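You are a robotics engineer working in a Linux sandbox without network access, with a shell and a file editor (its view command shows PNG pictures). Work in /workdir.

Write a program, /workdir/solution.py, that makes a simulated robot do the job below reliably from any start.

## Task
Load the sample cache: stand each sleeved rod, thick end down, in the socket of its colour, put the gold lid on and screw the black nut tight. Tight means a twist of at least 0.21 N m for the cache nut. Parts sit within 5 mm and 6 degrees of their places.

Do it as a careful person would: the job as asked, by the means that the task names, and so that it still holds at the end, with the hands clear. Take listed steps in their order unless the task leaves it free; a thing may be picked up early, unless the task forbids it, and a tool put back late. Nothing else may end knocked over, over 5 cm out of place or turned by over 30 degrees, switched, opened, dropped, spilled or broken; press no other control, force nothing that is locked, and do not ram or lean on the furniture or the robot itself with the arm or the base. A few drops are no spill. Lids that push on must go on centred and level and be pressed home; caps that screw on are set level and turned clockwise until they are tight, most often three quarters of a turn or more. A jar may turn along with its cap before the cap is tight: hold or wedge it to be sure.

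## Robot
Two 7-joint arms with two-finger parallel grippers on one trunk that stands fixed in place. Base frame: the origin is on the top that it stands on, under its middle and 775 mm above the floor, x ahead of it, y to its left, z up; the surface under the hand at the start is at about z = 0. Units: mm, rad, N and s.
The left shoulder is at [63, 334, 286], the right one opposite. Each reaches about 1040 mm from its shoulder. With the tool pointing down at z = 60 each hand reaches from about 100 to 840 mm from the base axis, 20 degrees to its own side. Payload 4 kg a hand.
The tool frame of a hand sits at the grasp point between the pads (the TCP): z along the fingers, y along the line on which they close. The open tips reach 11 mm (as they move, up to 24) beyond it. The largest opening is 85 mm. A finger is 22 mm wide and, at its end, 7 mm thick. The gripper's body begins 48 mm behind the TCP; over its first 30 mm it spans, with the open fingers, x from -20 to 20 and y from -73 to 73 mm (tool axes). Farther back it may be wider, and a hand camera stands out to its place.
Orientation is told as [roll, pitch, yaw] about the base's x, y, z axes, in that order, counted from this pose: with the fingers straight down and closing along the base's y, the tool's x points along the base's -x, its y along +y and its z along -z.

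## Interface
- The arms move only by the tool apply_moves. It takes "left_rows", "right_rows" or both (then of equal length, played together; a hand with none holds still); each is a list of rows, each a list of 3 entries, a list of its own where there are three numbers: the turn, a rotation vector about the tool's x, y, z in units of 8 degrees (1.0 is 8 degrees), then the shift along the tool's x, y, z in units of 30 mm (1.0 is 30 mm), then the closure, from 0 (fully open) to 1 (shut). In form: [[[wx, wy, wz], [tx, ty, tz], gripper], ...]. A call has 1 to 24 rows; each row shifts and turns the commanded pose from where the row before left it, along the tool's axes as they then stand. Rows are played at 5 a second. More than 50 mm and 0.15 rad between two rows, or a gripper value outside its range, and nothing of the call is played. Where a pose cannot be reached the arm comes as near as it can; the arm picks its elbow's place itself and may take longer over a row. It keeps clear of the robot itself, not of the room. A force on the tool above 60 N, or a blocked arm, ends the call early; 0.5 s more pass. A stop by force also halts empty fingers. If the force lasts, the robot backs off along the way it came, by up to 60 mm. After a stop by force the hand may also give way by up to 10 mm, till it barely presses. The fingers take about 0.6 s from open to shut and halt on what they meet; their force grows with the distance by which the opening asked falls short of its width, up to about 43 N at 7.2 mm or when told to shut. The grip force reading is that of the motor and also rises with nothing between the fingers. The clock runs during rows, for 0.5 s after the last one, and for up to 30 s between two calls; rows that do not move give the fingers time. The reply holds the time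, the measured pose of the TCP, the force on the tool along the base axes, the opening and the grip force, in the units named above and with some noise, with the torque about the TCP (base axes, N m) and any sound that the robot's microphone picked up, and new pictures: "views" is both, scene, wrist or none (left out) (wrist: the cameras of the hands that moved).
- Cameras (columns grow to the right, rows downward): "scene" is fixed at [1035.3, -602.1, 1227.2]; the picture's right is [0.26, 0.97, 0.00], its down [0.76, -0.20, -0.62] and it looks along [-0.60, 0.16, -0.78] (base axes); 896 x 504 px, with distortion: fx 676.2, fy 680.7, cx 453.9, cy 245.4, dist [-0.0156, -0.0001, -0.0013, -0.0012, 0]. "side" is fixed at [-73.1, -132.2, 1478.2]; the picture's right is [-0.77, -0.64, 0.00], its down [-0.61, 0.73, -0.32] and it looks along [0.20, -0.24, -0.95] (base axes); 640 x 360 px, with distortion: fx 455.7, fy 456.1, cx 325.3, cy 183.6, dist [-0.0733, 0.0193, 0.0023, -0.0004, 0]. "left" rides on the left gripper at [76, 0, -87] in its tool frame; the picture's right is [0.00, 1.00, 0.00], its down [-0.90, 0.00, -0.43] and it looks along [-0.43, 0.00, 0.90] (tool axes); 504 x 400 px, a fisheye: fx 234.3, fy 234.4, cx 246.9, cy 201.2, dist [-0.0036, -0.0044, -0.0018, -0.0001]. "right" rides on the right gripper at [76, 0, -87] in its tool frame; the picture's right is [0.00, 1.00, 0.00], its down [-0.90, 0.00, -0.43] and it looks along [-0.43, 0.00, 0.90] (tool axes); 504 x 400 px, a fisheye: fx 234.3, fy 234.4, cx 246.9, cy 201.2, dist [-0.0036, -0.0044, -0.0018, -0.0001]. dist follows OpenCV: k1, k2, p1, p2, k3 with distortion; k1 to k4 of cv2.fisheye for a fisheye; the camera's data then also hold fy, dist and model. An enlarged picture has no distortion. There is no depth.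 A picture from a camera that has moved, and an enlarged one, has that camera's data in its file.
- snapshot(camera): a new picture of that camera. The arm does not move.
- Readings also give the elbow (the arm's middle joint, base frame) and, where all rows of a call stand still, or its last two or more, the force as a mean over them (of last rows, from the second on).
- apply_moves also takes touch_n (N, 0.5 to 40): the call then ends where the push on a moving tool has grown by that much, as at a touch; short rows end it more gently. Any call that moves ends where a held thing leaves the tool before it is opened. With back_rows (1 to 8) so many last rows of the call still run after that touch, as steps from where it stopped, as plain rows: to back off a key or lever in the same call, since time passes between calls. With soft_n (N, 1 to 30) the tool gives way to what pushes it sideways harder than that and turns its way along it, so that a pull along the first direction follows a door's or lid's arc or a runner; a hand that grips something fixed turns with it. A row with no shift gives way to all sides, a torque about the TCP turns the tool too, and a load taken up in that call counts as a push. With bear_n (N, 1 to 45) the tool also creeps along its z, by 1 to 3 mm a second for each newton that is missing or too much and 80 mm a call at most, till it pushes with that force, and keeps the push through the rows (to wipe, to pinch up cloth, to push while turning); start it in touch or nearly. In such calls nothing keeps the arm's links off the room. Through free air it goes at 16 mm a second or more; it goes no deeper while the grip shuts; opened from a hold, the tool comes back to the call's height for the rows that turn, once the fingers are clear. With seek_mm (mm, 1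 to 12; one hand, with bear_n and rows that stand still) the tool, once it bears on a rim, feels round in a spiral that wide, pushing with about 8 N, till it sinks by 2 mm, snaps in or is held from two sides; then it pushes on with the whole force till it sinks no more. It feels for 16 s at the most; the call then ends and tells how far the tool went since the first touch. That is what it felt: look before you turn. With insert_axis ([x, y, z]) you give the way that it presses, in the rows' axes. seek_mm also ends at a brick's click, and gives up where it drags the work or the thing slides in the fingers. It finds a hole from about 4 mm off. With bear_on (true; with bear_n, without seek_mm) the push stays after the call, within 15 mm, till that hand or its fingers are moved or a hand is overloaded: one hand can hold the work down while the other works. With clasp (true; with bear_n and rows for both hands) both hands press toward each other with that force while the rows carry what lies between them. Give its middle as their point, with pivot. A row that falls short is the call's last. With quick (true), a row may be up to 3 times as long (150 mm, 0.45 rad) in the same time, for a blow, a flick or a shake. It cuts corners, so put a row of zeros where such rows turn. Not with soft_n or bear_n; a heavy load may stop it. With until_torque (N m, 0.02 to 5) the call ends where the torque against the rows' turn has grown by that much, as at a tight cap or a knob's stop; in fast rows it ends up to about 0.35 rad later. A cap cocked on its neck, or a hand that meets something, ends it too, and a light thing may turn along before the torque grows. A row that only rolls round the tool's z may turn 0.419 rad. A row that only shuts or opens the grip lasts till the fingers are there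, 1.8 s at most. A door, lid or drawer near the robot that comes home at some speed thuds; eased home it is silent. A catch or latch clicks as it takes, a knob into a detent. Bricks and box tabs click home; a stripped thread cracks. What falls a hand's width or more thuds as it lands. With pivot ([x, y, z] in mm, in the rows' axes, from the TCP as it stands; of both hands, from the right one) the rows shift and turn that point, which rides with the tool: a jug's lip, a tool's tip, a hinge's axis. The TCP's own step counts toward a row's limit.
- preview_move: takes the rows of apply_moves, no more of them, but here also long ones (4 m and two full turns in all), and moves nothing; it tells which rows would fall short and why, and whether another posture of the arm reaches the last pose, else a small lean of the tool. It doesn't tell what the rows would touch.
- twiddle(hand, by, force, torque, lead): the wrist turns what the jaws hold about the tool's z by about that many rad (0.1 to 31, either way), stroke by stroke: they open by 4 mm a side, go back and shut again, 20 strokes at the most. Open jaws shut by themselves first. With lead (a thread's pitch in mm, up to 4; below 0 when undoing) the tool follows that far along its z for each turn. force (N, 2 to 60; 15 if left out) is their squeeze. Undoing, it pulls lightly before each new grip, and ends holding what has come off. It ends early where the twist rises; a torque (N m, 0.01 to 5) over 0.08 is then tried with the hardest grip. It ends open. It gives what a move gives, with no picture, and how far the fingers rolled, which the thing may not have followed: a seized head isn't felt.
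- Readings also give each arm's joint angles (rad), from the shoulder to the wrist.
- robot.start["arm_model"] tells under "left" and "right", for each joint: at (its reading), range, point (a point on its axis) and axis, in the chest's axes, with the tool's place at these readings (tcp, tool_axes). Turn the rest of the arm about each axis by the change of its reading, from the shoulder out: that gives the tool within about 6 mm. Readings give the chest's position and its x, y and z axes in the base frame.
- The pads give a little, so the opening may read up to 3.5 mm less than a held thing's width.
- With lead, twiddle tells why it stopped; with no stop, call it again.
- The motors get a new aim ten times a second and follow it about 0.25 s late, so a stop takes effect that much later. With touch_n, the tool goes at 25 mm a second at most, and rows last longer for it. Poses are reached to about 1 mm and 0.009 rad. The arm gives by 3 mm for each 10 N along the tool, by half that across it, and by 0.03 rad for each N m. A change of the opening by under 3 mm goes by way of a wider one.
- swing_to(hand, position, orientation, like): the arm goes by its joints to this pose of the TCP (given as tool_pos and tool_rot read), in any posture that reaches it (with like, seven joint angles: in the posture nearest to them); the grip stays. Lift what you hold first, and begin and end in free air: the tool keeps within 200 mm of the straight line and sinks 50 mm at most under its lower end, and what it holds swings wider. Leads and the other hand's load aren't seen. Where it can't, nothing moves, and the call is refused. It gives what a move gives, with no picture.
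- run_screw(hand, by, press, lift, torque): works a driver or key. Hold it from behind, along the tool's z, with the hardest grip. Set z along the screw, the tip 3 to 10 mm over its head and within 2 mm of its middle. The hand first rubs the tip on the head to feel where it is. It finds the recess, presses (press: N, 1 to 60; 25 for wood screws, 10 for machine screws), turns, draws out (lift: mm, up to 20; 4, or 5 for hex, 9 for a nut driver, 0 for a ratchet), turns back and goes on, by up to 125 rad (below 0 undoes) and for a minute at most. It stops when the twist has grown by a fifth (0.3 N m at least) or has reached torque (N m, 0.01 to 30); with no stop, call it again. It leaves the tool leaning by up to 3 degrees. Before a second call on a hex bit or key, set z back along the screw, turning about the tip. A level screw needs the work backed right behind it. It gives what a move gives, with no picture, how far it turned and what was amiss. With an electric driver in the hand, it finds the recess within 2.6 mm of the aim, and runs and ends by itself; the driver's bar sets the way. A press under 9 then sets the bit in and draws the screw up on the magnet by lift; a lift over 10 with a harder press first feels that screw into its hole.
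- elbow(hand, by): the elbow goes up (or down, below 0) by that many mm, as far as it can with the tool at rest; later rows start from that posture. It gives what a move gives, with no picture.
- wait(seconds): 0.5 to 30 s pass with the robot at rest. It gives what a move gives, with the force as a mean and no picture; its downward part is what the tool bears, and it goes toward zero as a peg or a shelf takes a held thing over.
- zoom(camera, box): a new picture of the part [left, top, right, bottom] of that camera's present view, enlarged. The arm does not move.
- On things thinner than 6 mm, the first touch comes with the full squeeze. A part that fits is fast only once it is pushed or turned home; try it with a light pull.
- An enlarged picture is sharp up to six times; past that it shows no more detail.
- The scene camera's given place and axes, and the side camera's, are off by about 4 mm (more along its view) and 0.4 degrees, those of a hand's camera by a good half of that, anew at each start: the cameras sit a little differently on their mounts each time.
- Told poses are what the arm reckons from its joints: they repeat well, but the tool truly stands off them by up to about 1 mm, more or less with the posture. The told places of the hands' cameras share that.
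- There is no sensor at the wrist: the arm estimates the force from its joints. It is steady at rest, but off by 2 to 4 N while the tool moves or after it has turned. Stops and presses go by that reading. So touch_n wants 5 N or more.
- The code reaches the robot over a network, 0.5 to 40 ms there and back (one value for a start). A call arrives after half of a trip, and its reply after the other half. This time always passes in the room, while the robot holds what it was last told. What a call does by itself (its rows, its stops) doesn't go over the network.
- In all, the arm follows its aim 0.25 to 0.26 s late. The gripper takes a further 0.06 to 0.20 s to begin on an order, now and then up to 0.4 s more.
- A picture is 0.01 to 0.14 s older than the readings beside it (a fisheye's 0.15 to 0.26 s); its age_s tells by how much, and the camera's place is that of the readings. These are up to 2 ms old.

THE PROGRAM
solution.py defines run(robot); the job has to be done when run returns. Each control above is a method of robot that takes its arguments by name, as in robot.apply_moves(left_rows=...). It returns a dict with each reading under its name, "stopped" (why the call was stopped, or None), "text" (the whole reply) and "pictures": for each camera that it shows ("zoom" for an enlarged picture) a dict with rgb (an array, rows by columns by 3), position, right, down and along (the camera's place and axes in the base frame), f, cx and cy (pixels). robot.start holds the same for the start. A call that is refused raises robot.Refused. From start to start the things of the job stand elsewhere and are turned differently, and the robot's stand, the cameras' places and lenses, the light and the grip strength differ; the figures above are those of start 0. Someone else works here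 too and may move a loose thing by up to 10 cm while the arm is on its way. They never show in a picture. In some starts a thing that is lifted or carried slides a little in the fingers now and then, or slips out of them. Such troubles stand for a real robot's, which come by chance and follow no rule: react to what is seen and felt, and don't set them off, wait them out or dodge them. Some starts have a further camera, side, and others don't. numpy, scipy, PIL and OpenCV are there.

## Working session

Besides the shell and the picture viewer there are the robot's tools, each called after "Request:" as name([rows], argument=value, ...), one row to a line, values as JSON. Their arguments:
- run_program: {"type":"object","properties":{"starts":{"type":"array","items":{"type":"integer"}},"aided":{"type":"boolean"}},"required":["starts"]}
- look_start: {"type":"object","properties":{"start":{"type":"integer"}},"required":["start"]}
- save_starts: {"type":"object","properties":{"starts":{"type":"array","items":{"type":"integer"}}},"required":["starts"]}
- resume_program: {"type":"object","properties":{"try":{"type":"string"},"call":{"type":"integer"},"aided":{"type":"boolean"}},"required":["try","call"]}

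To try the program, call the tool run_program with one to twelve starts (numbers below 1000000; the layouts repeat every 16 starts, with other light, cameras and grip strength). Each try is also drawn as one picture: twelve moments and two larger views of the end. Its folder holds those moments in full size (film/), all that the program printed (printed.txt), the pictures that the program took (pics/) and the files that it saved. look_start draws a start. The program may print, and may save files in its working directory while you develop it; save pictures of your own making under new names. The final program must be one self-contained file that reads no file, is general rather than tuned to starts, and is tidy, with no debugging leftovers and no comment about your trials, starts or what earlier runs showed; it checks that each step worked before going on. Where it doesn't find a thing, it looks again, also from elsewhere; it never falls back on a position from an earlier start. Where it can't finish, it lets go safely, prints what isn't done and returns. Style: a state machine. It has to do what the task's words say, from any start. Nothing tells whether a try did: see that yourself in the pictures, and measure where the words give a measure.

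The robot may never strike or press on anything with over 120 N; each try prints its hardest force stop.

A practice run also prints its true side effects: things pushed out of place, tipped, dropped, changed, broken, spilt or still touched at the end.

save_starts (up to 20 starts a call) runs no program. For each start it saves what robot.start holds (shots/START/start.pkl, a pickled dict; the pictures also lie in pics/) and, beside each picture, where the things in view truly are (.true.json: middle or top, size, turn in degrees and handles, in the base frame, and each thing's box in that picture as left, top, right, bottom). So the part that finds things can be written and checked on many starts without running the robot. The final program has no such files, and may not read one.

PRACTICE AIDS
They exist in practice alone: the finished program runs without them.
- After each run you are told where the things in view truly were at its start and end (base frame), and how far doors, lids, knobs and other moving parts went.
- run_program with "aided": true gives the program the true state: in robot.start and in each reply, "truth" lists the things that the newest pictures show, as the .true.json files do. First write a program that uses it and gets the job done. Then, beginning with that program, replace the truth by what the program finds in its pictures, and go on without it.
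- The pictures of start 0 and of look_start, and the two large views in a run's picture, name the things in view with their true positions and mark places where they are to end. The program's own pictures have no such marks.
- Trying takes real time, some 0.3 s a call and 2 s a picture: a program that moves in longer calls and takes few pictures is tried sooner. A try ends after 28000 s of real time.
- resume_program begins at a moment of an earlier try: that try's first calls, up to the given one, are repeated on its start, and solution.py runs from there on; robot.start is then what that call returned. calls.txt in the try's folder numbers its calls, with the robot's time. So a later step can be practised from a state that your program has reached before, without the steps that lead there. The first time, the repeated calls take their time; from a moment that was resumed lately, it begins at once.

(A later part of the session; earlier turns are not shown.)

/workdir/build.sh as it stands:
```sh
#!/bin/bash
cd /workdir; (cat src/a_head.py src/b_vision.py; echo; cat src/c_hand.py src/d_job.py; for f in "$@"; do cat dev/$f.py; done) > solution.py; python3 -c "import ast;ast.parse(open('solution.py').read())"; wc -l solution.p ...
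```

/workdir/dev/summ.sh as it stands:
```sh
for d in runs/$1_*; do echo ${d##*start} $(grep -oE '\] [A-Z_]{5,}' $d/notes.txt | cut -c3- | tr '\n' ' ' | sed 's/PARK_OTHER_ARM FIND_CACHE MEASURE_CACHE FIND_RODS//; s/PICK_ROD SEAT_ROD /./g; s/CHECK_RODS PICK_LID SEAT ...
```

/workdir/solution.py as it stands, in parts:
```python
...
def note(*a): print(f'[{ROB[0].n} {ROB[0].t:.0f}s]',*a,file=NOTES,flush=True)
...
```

Request:
run_program(starts=[80,81,82,83,84,85,86,87,88,89,90,91])

```text
start 80: the program ran to its end; ended at 498 s after 215 calls; force stops 0; side effects: none; picture: runs/024_start80/film.png
truly, at the start (base frame, mm): sleeved rod middle [460.0, -321.0, 80.0], turned 166.0 degrees; sleeved rod middle [466.0, -380.0, 80.0], turned -144.0 degrees; sleeved rod middle [454.0, -261.0, 80.0], turned 116.0 degrees; sleeved rod middle [400.0, -327.0, 80.0], turned -34.0 degrees; sleeved rod middle [472.0, -440.0, 80.0], turned -94.0 degrees; sleeved rod middle [413.0, -446.0, 80.0], turned 66.0 degrees; cache lid middle [20.0, -835.0, 14.0], turned -84.0 degrees; cache nut middle [122.0, -803.0, 9.0], turned 122.0 degrees; weighing cup middle [480.0, -560.0, 40.0], turned -90.0 degrees; rod rack middle [433.0, -354.0, 21.0], turned -84.0 degrees; jar lid middle [750.0, -280.0, 89.0], turned -102.0 degrees; soil cup middle [620.0, -550.0, 48.0], turned -90.0 degrees; sample jar middle [750.0, -280.0, 47.0], turned -102.0 degrees; bench scale middle [510.0, -730.0, 9.0], turned -90.0 degrees; bench scale tare button middle [424.0, -785.0, 19.0], slid to -0.0 (shut 0.0, open 2.0); soil scoop middle [610.0, -350.0, 21.0], turned -90.0 degrees
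truly, at the end (base frame, mm): sleeved rod middle [85.0, -685.0, 90.0], turned 75.0 degrees; sleeved rod middle [120.0, -665.0, 90.0], turned -167.0 degrees; sleeved rod middle [119.0, -625.0, 90.0], turned -44.0 degrees; sleeved rod middle [85.0, -605.0, 90.0], turned -124.0 degrees; sleeved rod middle [50.0, -625.0, 90.0], turned -110.0 degrees; sleeved rod middle [50.0, -665.0, 90.0], turned -66.0 degrees; cache lid middle [85.0, -646.0, 169.0], turned -62.0 degrees; cache nut middle [85.0, -645.0, 190.0], turned 84.0 degrees; sample cache middle [85.0, -645.0, 98.0], turned -90.0 degrees
truly, parts that move: bench scale tare button slides from 0 (shut) to 2 (open) mm: -0 at the start, -0 to -0 on the way, -0 at the end
The cache is loaded and shut.

start 81: the program ran to its end; ended at 520 s after 224 calls; force stops 0; side effects: none; picture: runs/024_start81/film.png
truly, at the start (base frame, mm): sleeved rod middle [496.0, -257.0, 80.0], turned 143.0 degrees; sleeved rod middle [478.0, -315.0, 80.0], turned -167.0 degrees; sleeved rod middle [513.0, -200.0, 80.0], turned 93.0 degrees; sleeved rod middle [438.0, -240.0, 80.0], turned -57.0 degrees; sleeved rod middle [461.0, -372.0, 80.0], turned -117.0 degrees; sleeved rod middle [404.0, -355.0, 80.0], turned 43.0 degrees; cache lid middle [34.0, -836.0, 14.0], turned 104.0 degrees; cache nut middle [148.0, -756.0, 9.0], turned -169.0 degrees; weighing cup middle [480.0, -560.0, 40.0], turned -90.0 degrees; rod rack middle [458.0, -277.0, 21.0], turned -107.0 degrees; soil tamper middle [240.0, -220.0, 68.0], turned -90.0 degrees; soil cup middle [620.0, -550.0, 48.0], turned -90.0 degrees; soil scoop middle [610.0, -350.0, 21.0], turned -90.0 degrees
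truly, at the end (base frame, mm): sleeved rod middle [84.0, -685.0, 90.0], turned 44.0 degrees; sleeved rod middle [119.0, -665.0, 90.0], turned 161.0 degrees; sleeved rod middle [119.0, -625.0, 90.0], turned -73.0 degrees; sleeved rod middle [85.0, -605.0, 90.0], turned -161.0 degrees; sleeved rod middle [50.0, -625.0, 90.0], turned -141.0 degrees; sleeved rod middle [50.0, -665.0, 90.0], turned -103.0 degrees; cache lid middle [85.0, -645.0, 169.0], turned 123.0 degrees; cache nut middle [85.0, -645.0, 190.0], turned 143.0 degrees; sample cache middle [85.0, -645.0, 98.0], turned -90.0 degrees
truly, parts that move: bench scale tare button slides from 0 (shut) to 2 (open) mm: -0 at the start, -0 to -0 on the way, -0 at the end
The nut is not in the fingers.
The cache is loaded and shut.

start 82: the program ran to its end; ended at 512 s after 223 calls; force stops 0; side effects: none; picture: runs/024_start82/film.png
truly, at the start (base frame, mm): sleeved rod middle [501.0, -301.0, 80.0], turned 156.0 degrees; sleeved rod middle [497.0, -361.0, 80.0], turned -154.0 degrees; sleeved rod middle [505.0, -241.0, 80.0], turned 106.0 degrees; sleeved rod middle [441.0, -297.0, 80.0], turned -44.0 degrees; sleeved rod middle [493.0, -420.0, 80.0], turned -104.0 degrees; sleeved rod middle [433.0, -417.0, 80.0], turned 56.0 degrees; cache lid middle [36.0, -797.0, 14.0], turned -99.0 degrees; cache nut middle [144.0, -781.0, 9.0], turned -123.0 degrees; weighing cup middle [480.0, -560.0, 40.0], turned -90.0 degrees; bench scale tare button middle [424.0, -785.0, 19.0], slid to -0.0 (shut 0.0, open 2.0); bench scale middle [510.0, -730.0, 9.0], turned -90.0 degrees; soil cup middle [620.0, -550.0, 48.0], turned -90.0 degrees; soil tamper middle [240.0, -220.0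, 68.0], turned -90.0 degrees; jar lid middle [758.0, -565.0, 89.0], turned -78.0 degrees; rod rack middle [469.0, -329.0, 21.0], turned -94.0 degrees; jar lid middle [750.0, -470.0, 89.0], turned -86.0 degrees
truly, at the end (base frame, mm): sleeved rod middle [85.0, -685.0, 90.0], turned 63.0 degrees; sleeved rod middle [120.0, -665.0, 90.0], turned -180.0 degrees; sleeved rod middle [120.0, -625.0, 90.0], turned -55.0 degrees; sleeved rod middle [86.0, -605.0, 90.0], turned -138.0 degrees; sleeved rod middle [51.0, -625.0, 90.0], turned -121.0 degrees; sleeved rod middle [51.0, -665.0, 90.0], turned -81.0 degrees; cache lid middle [85.0, -646.0, 169.0], turned -77.0 degrees; cache nut middle [85.0, -645.0, 190.0], turned -140.0 degrees; sample cache middle [85.0, -645.0, 98.0], turned -90.0 degrees
truly, parts that move: bench scale tare button slides from 0 (shut) to 2 (open) mm: -0 at the start, -0 to -0 on the way, -0 at the end
The cache is loaded and shut.

start 83: the program ran to its end; ended at 508 s after 218 calls; force stops 0; side effects: none; picture: runs/024_start83/film.png
truly, at the start (base frame, mm): sleeved rod middle [423.0, -219.0, 80.0], turned -178.0 degrees; sleeved rod middle [445.0, -275.0, 80.0], turned -128.0 degrees; sleeved rod middle [400.0, -164.0, 80.0], turned 132.0 degrees; sleeved rod middle [367.0, -242.0, 80.0], turned -18.0 degrees; sleeved rod middle [468.0, -330.0, 80.0], turned -78.0 degrees; sleeved rod middle [412.0, -353.0, 80.0], turned 82.0 degrees; cache lid middle [-15.0, -835.0, 14.0], turned -145.0 degrees; cache nut middle [117.0, -809.0, 9.0], turned 169.0 degrees; weighing cup middle [480.0, -560.0, 40.0], turned -90.0 degrees; soil cup middle [620.0, -550.0, 48.0], turned -90.0 degrees; bench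 scale middle [510.0, -730.0, 9.0], turned -90.0 degrees; bench scale tare button middle [424.0, -785.0, 19.0], slid to -0.0 (shut 0.0, open 2.0); rod rack middle [406.0, -258.0, 21.0], turned -68.0 degrees; soil scoop middle [610.0, -350.0, 21.0], turned -90.0 degrees; jar lid middle [750.0, -470.0, 89.0], turned -86.0 degrees; jar lid middle [758.0, -565.0, 89.0], turned -78.0 degrees
truly, at the end (base frame, mm): sleeved rod middle [85.0, -685.0, 90.0], turned 75.0 degrees; sleeved rod middle [119.0, -665.0, 90.0], turned -166.0 degrees; sleeved rod middle [119.0, -625.0, 90.0], turned -48.0 degrees; sleeved rod middle [85.0, -605.0, 90.0], turned -124.0 degrees; sleeved rod middle [50.0, -625.0, 90.0], turned -109.0 degrees; sleeved rod middle [50.0, -665.0, 90.0], turned -67.0 degrees; cache lid middle [84.0, -645.0, 169.0], turned -108.0 degrees; cache nut middle [85.0, -645.0, 190.0], turned 133.0 degrees; sample cache middle [85.0, -645.0, 98.0], turned -90.0 degrees
truly, parts that move: bench scale tare button slides from 0 (shut) to 2 (open) mm: -0 at the start, -0 to -0 on the way, -0 at the end
The cache is loaded and shut.

start 84: the program ran to its end; ended at 490 s after 205 calls; force stops 0; side effects: none; picture: runs/024_start84/film.png
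truly, at the start (base frame, mm): sleeved rod middle [420.0, -236.0, 80.0], turned 177.0 degrees; sleeved rod middle [437.0, -293.0, 80.0], turned -133.0 degrees; sleeved rod middle [403.0, -178.0, 80.0], turned 127.0 degrees; sleeved rod middle [363.0, -253.0, 80.0], turned -23.0 degrees; sleeved rod middle [454.0, -351.0, 80.0], turned -83.0 degrees; sleeved rod middle [397.0, -368.0, 80.0], turned 77.0 degrees; cache lid middle [39.0, -815.0, 14.0], turned 3.0 degrees; cache nut middle [153.0, -840.0, 9.0], turned -144.0 degrees; weighing cup middle [480.0, -560.0, 40.0], turned -90.0 degrees; soil cup middle [620.0, -550.0, 48.0], turned -90.0 degrees; bench scale middle [510.0, -730.0, 9.0], turned -90.0 degrees; rod rack middle [400.0, -273.0, 21.0], turned -73.0 degrees; soil scoop middle [610.0, -350.0, 21.0], turned -90.0 degrees; jar lid middle [750.0, -470.0, 89.0], turned -86.0 degrees; jar lid middle [758.0, -565.0, 89.0], turned -78.0 degrees; bench scale tare button middle [424.0, -785.0, 19.0], slid to -0.0 (shut 0.0, open 2.0)
truly, at the end (base frame, mm): sleeved rod middle [85.0, -685.0, 90.0], turned 72.0 degrees; sleeved rod middle [120.0, -665.0, 90.0], turned -169.0 degrees; sleeved rod middle [120.0, -625.0, 90.0], turned -50.0 degrees; sleeved rod middle [85.0, -605.0, 90.0], turned -132.0 degrees; sleeved rod middle [50.0, -625.0, 90.0], turned -110.0 degrees; sleeved rod middle [50.0, -665.0, 90.0], turned -67.0 degrees; cache lid middle [84.0, -646.0, 169.0], turned 27.0 degrees; cache nut middle [85.0, -645.0, 190.0], turned 171.0 degrees; sample cache middle [85.0, -645.0, 98.0], turned -90.0 degrees
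truly, parts that move: bench scale tare button slides from 0 (shut) to 2 (open) mm: -0 at the start, -0 to -0 on the way, -0 at the end
The cache is loaded and shut.

start 85: the program ran to its end; ended at 497 s after 209 calls; force stops 0; side effects: none; picture: runs/024_start85/film.png
truly, at the start (base frame, mm): sleeved rod middle [478.0, -210.0, 80.0], turned 156.0 degrees; sleeved rod middle [474.0, -270.0, 80.0], turned -154.0 degrees; sleeved rod middle [482.0, -151.0, 80.0], turned 106.0 degrees; sleeved rod middle [418.0, -206.0, 80.0], turned -44.0 degrees; sleeved rod middle [470.0, -330.0, 80.0], turned -104.0 degrees; sleeved rod middle [410.0, -326.0, 80.0], turned 56.0 degrees; cache lid middle [33.0, -724.0, 14.0], turned -89.0 degrees; cache nut middle [148.0, -682.0, 9.0], turned -89.0 degrees; bench scale tare button middle [424.0, -685.0, 19.0], slid to -0.0 (shut 0.0, open 2.0); bench scale middle [510.0, -630.0, 9.0], turned -90.0 degrees; weighing cup middle [480.0, -460.0, 40.0], turned -90.0 degrees; soil cup middle [620.0, -450.0, 48.0], turned -90.0 degrees; soil tamper middle [240.0, -120.0, 68.0], turned -90.0 degrees; rod rack middle [446.0, -238.0, 21.0], turned -94.0 degrees; mixing spoon middle [700.0, -710.0, 7.0], turned -82.0 degrees; jar lid middle [750.0, -180.0, 89.0], turned -102.0 degrees
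truly, at the end (base frame, mm): sleeved rod middle [85.0, -586.0, 90.0], turned 50.0 degrees; sleeved rod middle [119.0, -565.0, 90.0], turned 161.0 degrees; sleeved rod middle [119.0, -525.0, 90.0], turned -69.0 degrees; sleeved rod middle [85.0, -504.0, 90.0], turned -153.0 degrees; sleeved rod middle [50.0, -525.0, 90.0], turned -131.0 degrees; sleeved rod middle [50.0, -565.0, 90.0], turned -89.0 degrees; cache lid middle [85.0, -546.0, 169.0], turned -61.0 degrees; cache nut middle [85.0, -545.0, 190.0], turned -133.0 degrees; sample cache middle [85.0, -545.0, 98.0], turned -90.0 degrees; tote lid middle [901.0, 291.0, 123.0], turned -84.0 degrees; tote lid middle [902.0, 297.0, 110.0], turned -84.0 degrees
truly, parts that move: bench scale tare button slides from 0 (shut) to 2 (open) mm: -0 at the start, -0 to -0 on the way, -0 at the end
The cache is loaded and shut.

start 86: the program ran to its end; ended at 495 s after 215 calls; force stops 0; side effects: none; picture: runs/024_start86/film.png
truly, at the start (base frame, mm): sleeved rod middle [465.0, -319.0, 80.0], turned -177.0 degrees; sleeved rod middle [488.0, -374.0, 80.0], turned -127.0 degrees; sleeved rod middle [441.0, -264.0, 80.0], turned 133.0 degrees; sleeved rod middle [409.0, -342.0, 80.0], turned -17.0 degrees; sleeved rod middle [511.0, -429.0, 80.0], turned -77.0 degrees; sleeved rod middle [456.0, -453.0, 80.0], turned 83.0 degrees; cache lid middle [-11.0, -822.0, 14.0], turned 154.0 degrees; cache nut middle [102.0, -805.0, 9.0], turned 170.0 degrees; soil tamper middle [240.0, -220.0, 68.0], turned -90.0 degrees; weighing cup middle [480.0, -560.0, 40.0], turned -90.0 degrees; rod rack middle [449.0, -358.0, 21.0], turned -67.0 degrees; soil cup middle [620.0, -550.0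, 48.0], turned -90.0 degrees; soil scoop middle [610.0, -350.0, 21.0], turned -90.0 degrees
truly, at the end (base frame, mm): sleeved rod middle [85.0, -685.0, 90.0], turned 91.0 degrees; sleeved rod middle [120.0, -665.0, 90.0], turned -152.0 degrees; sleeved rod middle [119.0, -625.0, 90.0], turned -27.0 degrees; sleeved rod middle [85.0, -605.0, 90.0], turned -105.0 degrees; sleeved rod middle [50.0, -625.0, 90.0], turned -95.0 degrees; sleeved rod middle [50.0, -665.0, 90.0], turned -50.0 degrees; cache lid middle [85.0, -645.0, 169.0], turned -173.0 degrees; cache nut middle [85.0, -645.0, 190.0], turned 139.0 degrees; sample cache middle [85.0, -645.0, 98.0], turned -90.0 degrees
truly, parts that move: bench scale tare button slides from 0 (shut) to 2 (open) mm: -0 at the start, -0 to -0 on the way, -0 at the end
The cache is loaded and shut.

start 87: the program ran to its end; ended at 522 s after 223 calls; force stops 0; side effects: none; picture: runs/024_start87/film.png
truly, at the start (base frame, mm): sleeved rod middle [462.0, -260.0, 80.0], turned 172.0 degrees; sleeved rod middle [475.0, -319.0, 80.0], turned -138.0 degrees; sleeved rod middle [450.0, -201.0, 80.0], turned 122.0 degrees; sleeved rod middle [404.0, -272.0, 80.0], turned -28.0 degrees; sleeved rod middle [487.0, -378.0, 80.0], turned -88.0 degrees; sleeved rod middle [428.0, -390.0, 80.0], turned 72.0 degrees; cache lid middle [25.0, -807.0, 14.0], turned 47.0 degrees; cache nut middle [151.0, -791.0, 9.0], turned 112.0 degrees; weighing cup middle [480.0, -560.0, 40.0], turned -90.0 degrees; rod rack middle [439.0, -296.0, 21.0], turned -78.0 degrees; soil cup middle [620.0, -550.0, 48.0], turned -90.0 degrees; soil tamper middle [240.0, -220.0, 68.0], turned -90.0 degrees; bench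 scale middle [510.0, -730.0, 9.0], turned -90.0 degrees; bench scale tare button middle [424.0, -785.0, 19.0], slid to -0.0 (shut 0.0, open 2.0); soil scoop middle [610.0, -350.0, 21.0], turned -90.0 degrees; jar lid middle [750.0, -470.0, 89.0], turned -86.0 degrees
truly, at the end (base frame, mm): sleeved rod middle [85.0, -685.0, 90.0], turned 72.0 degrees; sleeved rod middle [119.0, -665.0, 90.0], turned -170.0 degrees; sleeved rod middle [120.0, -625.0, 90.0], turned -49.0 degrees; sleeved rod middle [85.0, -605.0, 90.0], turned -132.0 degrees; sleeved rod middle [50.0, -625.0, 90.0], turned -112.0 degrees; sleeved rod middle [50.0, -665.0, 90.0], turned -69.0 degrees; cache lid middle [84.0, -645.0, 169.0], turned 84.0 degrees; cache nut middle [85.0, -645.0, 190.0], turned 65.0 degrees; sample cache middle [85.0, -645.0, 98.0], turned -90.0 degrees
truly, parts that move: bench scale tare button slides from 0 (shut) to 2 (open) mm: -0 at the start, -0 to -0 on the way, -0 at the end
The cache is loaded and shut.

start 88: the program ran to its end; ended at 512 s after 215 calls; force stops 0; side effects: none; picture: runs/024_start88/film.png
truly, at the start (base frame, mm): sleeved rod middle [492.0, -178.0, 80.0], turned 155.0 degrees; sleeved rod middle [487.0, -238.0, 80.0], turned -155.0 degrees; sleeved rod middle [497.0, -118.0, 80.0], turned 105.0 degrees; sleeved rod middle [432.0, -173.0, 80.0], turned -45.0 degrees; sleeved rod middle [482.0, -297.0, 80.0], turned -105.0 degrees; sleeved rod middle [422.0, -292.0, 80.0], turned 55.0 degrees; cache lid middle [33.0, -708.0, 14.0], turned -76.0 degrees; cache nut middle [140.0, -735.0, 9.0], turned -40.0 degrees; rod rack middle [459.0, -205.0, 21.0], turned -95.0 degrees; jar lid middle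 [750.0, -180.0, 89.0], turned -102.0 degrees; bench scale tare button middle [424.0, -685.0, 19.0], slid to -0.0 (shut 0.0, open 2.0); soil scoop middle [610.0, -250.0, 21.0], turned -90.0 degrees; bench scale middle [510.0, -630.0, 9.0], turned -90.0 degrees; sample jar middle [750.0, -180.0, 47.0], turned -102.0 degrees; weighing cup middle [480.0, -460.0, 40.0], turned -90.0 degrees; jar lid middle [758.0, -275.0, 89.0], turned -94.0 degrees
truly, at the end (base frame, mm): sleeved rod middle [85.0, -585.0, 90.0], turned 46.0 degrees; sleeved rod middle [120.0, -565.0, 90.0], turned 163.0 degrees; sleeved rod middle [120.0, -525.0, 90.0], turned -71.0 degrees; sleeved rod middle [85.0, -505.0, 90.0], turned -158.0 degrees; sleeved rod middle [51.0, -525.0, 90.0], turned -140.0 degrees; sleeved rod middle [51.0, -565.0, 90.0], turned -101.0 degrees; cache lid middle [84.0, -545.0, 169.0], turned -52.0 degrees; cache nut middle [85.0, -545.0, 190.0], turned -74.0 degrees; sample cache middle [85.0, -545.0, 98.0], turned -90.0 degrees; tote lid middle [901.0, 292.0, 123.0], turned -84.0 degrees
truly, parts that move: bench scale tare button slides from 0 (shut) to 2 (open) mm: -0 at the start, -0 to -0 on the way, -0 at the end
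The cache is loaded and shut.

start 89: the program ran to its end; ended at 498 s after 215 calls; force stops 0; side effects: none; picture: runs/024_start89/film.png
truly, at the start (base frame, mm): sleeved rod middle [457.0, -249.0, 80.0], turned 167.0 degrees; sleeved rod middle [464.0, -308.0, 80.0], turned -143.0 degrees; sleeved rod middle [450.0, -189.0, 80.0], turned 117.0 degrees; sleeved rod middle [398.0, -256.0, 80.0], turned -33.0 degrees; sleeved rod middle [471.0, -368.0, 80.0], turned -93.0 degrees; sleeved rod middle [411.0, -375.0, 80.0], turned 67.0 degrees; cache lid middle [-13.0, -829.0, 14.0], turned 78.0 degrees; cache nut middle [116.0, -786.0, 9.0], turned 37.0 degrees; weighing cup middle [480.0, -560.0, 40.0], turned -90.0 degrees; rod rack middle [431.0, -282.0, 21.0], turned -83.0 degrees; soil cup middle [620.0, -550.0, 48.0], turned -90.0 degrees; soil tamper middle [240.0, -220.0, 68.0], turned -90.0 degrees; soil scoop middle [610.0, -350.0, 21.0], turned -90.0 degrees; bench scale middle [510.0, -730.0, 9.0], turned -90.0 degrees; jar lid middle [750.0, -470.0, 89.0], turned -86.0 degrees; jar lid middle [758.0, -565.0, 89.0], turned -78.0 degrees
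truly, at the end (base frame, mm): sleeved rod middle [85.0, -685.0, 90.0], turned 65.0 degrees; sleeved rod middle [120.0, -665.0, 90.0], turned -177.0 degrees; sleeved rod middle [119.0, -625.0, 90.0], turned -53.0 degrees; sleeved rod middle [85.0, -605.0, 90.0], turned -136.0 degrees; sleeved rod middle [50.0, -625.0, 90.0], turned -118.0 degrees; sleeved rod middle [50.0, -665.0, 90.0], turned -71.0 degrees; cache lid middle [84.0, -645.0, 169.0], turned 117.0 degrees; cache nut middle [85.0, -645.0, 190.0], turned -9.0 degrees; sample cache middle [85.0, -645.0, 98.0], turned -90.0 degrees
truly, parts that move: bench scale tare button slides from 0 (shut) to 2 (open) mm: -0 at the start, -0 to -0 on the way, -0 at the end
The cache is loaded and shut.

start 90: the program ran to its end; ended at 497 s after 214 calls; force stops 0; side effects: none; picture: runs/024_start90/film.png
truly, at the start (base frame, mm): sleeved rod middle [484.0, -250.0, 80.0], turned 172.0 degrees; sleeved rod middle [496.0, -308.0, 80.0], turned -138.0 degrees; sleeved rod middle [472.0, -191.0, 80.0], turned 122.0 degrees; sleeved rod middle [425.0, -262.0, 80.0], turned -28.0 degrees; sleeved rod middle [508.0, -367.0, 80.0], turned -88.0 degrees; sleeved rod middle [449.0, -379.0, 80.0], turned 72.0 degrees; cache lid middle [29.0, -809.0, 14.0], turned 175.0 degrees; cache nut middle [151.0, -803.0, 9.0], turned 59.0 degrees; weighing cup middle [480.0, -560.0, 40.0], turned -90.0 degrees; soil cup middle [620.0, -550.0, 48.0], turned -90.0 degrees; jar lid middle [758.0, -565.0, 89.0], turned -78.0 degrees; jar lid middle [750.0, -470.0, 89.0], turned -86.0 degrees; bench scale middle [510.0, -730.0, 9.0], turned -90.0 degrees; bench scale tare button middle [424.0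, -785.0, 19.0], slid to -0.0 (shut 0.0, open 2.0); soil scoop middle [610.0, -350.0, 21.0], turned -90.0 degrees; sample jar middle [758.0, -565.0, 47.0], turned -78.0 degrees
truly, at the end (base frame, mm): sleeved rod middle [85.0, -685.0, 90.0], turned 71.0 degrees; sleeved rod middle [120.0, -665.0, 90.0], turned -171.0 degrees; sleeved rod middle [120.0, -625.0, 90.0], turned -47.0 degrees; sleeved rod middle [85.0, -605.0, 90.0], turned -129.0 degrees; sleeved rod middle [51.0, -625.0, 90.0], turned -114.0 degrees; sleeved rod middle [50.0, -665.0, 90.0], turned -71.0 degrees; cache lid middle [85.0, -645.0, 169.0], turned -161.0 degrees; cache nut middle [85.0, -645.0, 190.0], turned 13.0 degrees; sample cache middle [85.0, -645.0, 98.0], turned -90.0 degrees
truly, parts that move: bench scale tare button slides from 0 (shut) to 2 (open) mm: -0 at the start, -0 to -0 on the way, -0 at the end
The cache is loaded and shut.

start 91: the program ran to its end; ended at 495 s after 211 calls; force stops 0; side effects: none; picture: runs/024_start91/film.png
truly, at the start (base frame, mm): sleeved rod middle [470.0, -330.0, 80.0], turned 167.0 degrees; sleeved rod middle [478.0, -390.0, 80.0], turned -143.0 degrees; sleeved rod middle [463.0, -271.0, 80.0], turned 117.0 degrees; sleeved rod middle [411.0, -338.0, 80.0], turned -33.0 degrees; sleeved rod middle [485.0, -450.0, 80.0], turned -93.0 degrees; sleeved rod middle [426.0, -457.0, 80.0], turned 67.0 degrees; cache lid middle [-13.0, -847.0, 14.0], turned 9.0 degrees; cache nut middle [146.0, -817.0, 9.0], turned -50.0 degrees; weighing cup middle [480.0, -560.0, 40.0], turned -90.0 degrees; rod rack middle [444.0, -364.0, 21.0], turned -83.0 degrees; soil cup middle [620.0, -550.0, 48.0], turned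 -90.0 degrees; soil scoop middle [610.0, -350.0, 21.0], turned -90.0 degrees; jar lid middle [750.0, -470.0, 89.0], turned -86.0 degrees; soil tamper middle [240.0, -220.0, 68.0], turned -90.0 degrees; jar lid middle [758.0, -375.0, 89.0], turned -94.0 degrees; jar lid middle [758.0, -565.0, 89.0], turned -78.0 degrees
truly, at the end (base frame, mm): sleeved rod middle [85.0, -685.0, 90.0], turned 77.0 degrees; sleeved rod middle [120.0, -665.0, 90.0], turned -164.0 degrees; sleeved rod middle [120.0, -625.0, 90.0], turned -41.0 degrees; sleeved rod middle [85.0, -605.0, 90.0], turned -121.0 degrees; sleeved rod middle [50.0, -625.0, 90.0], turned -107.0 degrees; sleeved rod middle [50.0, -664.0, 90.0], turned -63.0 degrees; cache lid middle [84.0, -646.0, 169.0], turned 39.0 degrees; cache nut middle [85.0, -645.0, 190.0], turned -95.0 degrees; sample cache middle [85.0, -645.0, 98.0], turned -90.0 degrees
truly, parts that move: bench scale tare button slides from 0 (shut) to 2 (open) mm: -0 at the start, -0 to -0 on the way, -0 at the end
The cache is loaded and shut.
```

```bash
cd /workdir && bash dev/summ.sh 024 | cut -c1-220; grep -n "PICK_NUT" -A8 runs/024_start81/notes.txt | cut -c1-160 | head -30; grep -il "thud\|crack" runs/024_*/trace.txt; grep -A14 "TIGHTEN" runs/024_start80/notes.txt | cut -c1-330
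```

```text
80 ......L N | lows 8 seek 0 | 153.67 189.77 189.29 181.67 | 37.6 TTT 3 4
81 ......L PICK_NUT N | lows 8 seek 0 | 154.5 189.32 189.78 181.63 | 38.1 TTT 3 4
82 ......L PICK_NUT N | lows 8 seek 0 | 154.84 189.62 189.74 182.54 | 38.3 TTT 2 5
83 ......L N | lows 8 seek 0 | 155.03 189.56 189.21 181.79 | 38.1 TTF 3
84 ......L N | lows 8 seek 0 | 154.28 189.95 190.85 182.85 | 38.1 TTT 3 8
85 ......L N | lows 8 seek 0 | 154.54 190.13 190.39 182.82 | 37.9 TTT 5 3
86 ......L N | lows 8 seek 0 | 153.98 189.74 189.94 182.14 | 38.1 TTT 3 7
87 ......CHECK_RODS PICK_LID PICK_LID SEAT_LID CHECK_STUD N | lows 8 seek 0 | 155.82 189.74 190.09 182.44 | 38.3 TTF 3
88 ......L N | lows 8 seek 0 | 154.11 189.2 189.95 182.11 | 37.8 TTF 5
89 ......L N | lows 8 seek 0 | 155.15 190.44 190.06 182.44 | 38.1 TTF 3
90 ......L N | lows 8 seek 0 | 154.93 189.91 189.66 182.63 | 38.1 TTT 3 4
91 ......L N | lows 8 seek 0 | 155.14 189.44 190.28 182.55 | 37.6 TTF 3
127:[169 261s] PICK_NUT 
128-[174 266s]     find_rings (0.98, [ 146.43 -755.88    0.  ])
129-[177 277s]     lower False [ 146.1 -755.8   59.8]
130-[179 278s]     fit_upright (0.86, [ 147.21 -756.38    0.  ])
131-[182 282s]     lower False [ 147.2 -756.    26.5]
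132:[184 285s] PICK_NUT 
133-[189 292s]     find_rings (0.98, [ 174.83 -826.48    0.  ])
134-[192 302s]     lower False [ 173.5 -825.8   59.1]
135-[194 303s]     fit_upright (0.87, [ 175.43 -826.26    0.  ])
136-[196 306s]     lower False [ 175.2 -826.4   26.3]
137-[197 308s] START_NUT 
138-[199 312s]     find_rings (0.99, [  84.27 -644.7     0.  ])
139-[199 312s]     find_stud [  84.3  -644.77  195.  ]
140-[200 312s]     fit_hold (0.81, [-0.11 -0.07  9.63  0.   -0.01])
[197 298s] TIGHTEN_NUT 
[199 300s]     find_rings (0.99, [  84.83 -643.97    0.  ])
[199 300s]     find_stud [  84.9  -644.02  195.  ]
[201 302s]     fit_upright (0.76, [  84.83 -644.03  189.29])
[201 302s]     height_on_stud 189.29
[204 307s]     lower False [  84.7 -643.9  215.8]
[205 370s]    > twiddle  [84.8, -644.0, 213.2] [-0.34, 0.17, -0.16] 46.8 fingers rolled: 15.359 / strokes: 6
[206 432s]    > twiddle  [85.4, -644.6, 210.9] [-0.34, -0.26, -0.09] 46.0 fingers rolled: 13.963 / strokes: 5
[207 486s]    > twiddle  [85.2, -644.1, 209.5] [-0.2, 0.26, -0.11] 46.0 fingers rolled: 8.308 / strokes: 5 / stopped: the twist at the wrist rose to the torque asked for
[207 486s]     screw True
[209 488s]    > apply_moves  [85.1, -644.1, 209.6] [-0.12, -0.13, -0.17] 30.8 stopped in row 3 (right hand): the torque grew by the amount asked; the commanded pose is now the measured one
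[209 488s]     wrench True
[211 490s]    > apply_moves  [85.1, -644.2, 209.6] [-0.22, 0.16, -0.1] 30.8 stopped in row 4 (right hand): the torque grew by the amount asked; the commanded pose is now the measured one
[211 490s]     wrench True
[214 496s]     fit_upright (0.79, [  85.01 -644.01  181.67])
```

```bash
cd /workdir && ./build.sh && grep -c "open(\|truth\|pickle\|note(" solution.py; md5sum solution.py; tail -5 solution.py
```

```text
1118 solution.py
0
f8ccacff0b63525766d958dbf3b5234b  solution.py
        return State.CHECK_STUD


def run(robot):
    Job(robot).run()
```

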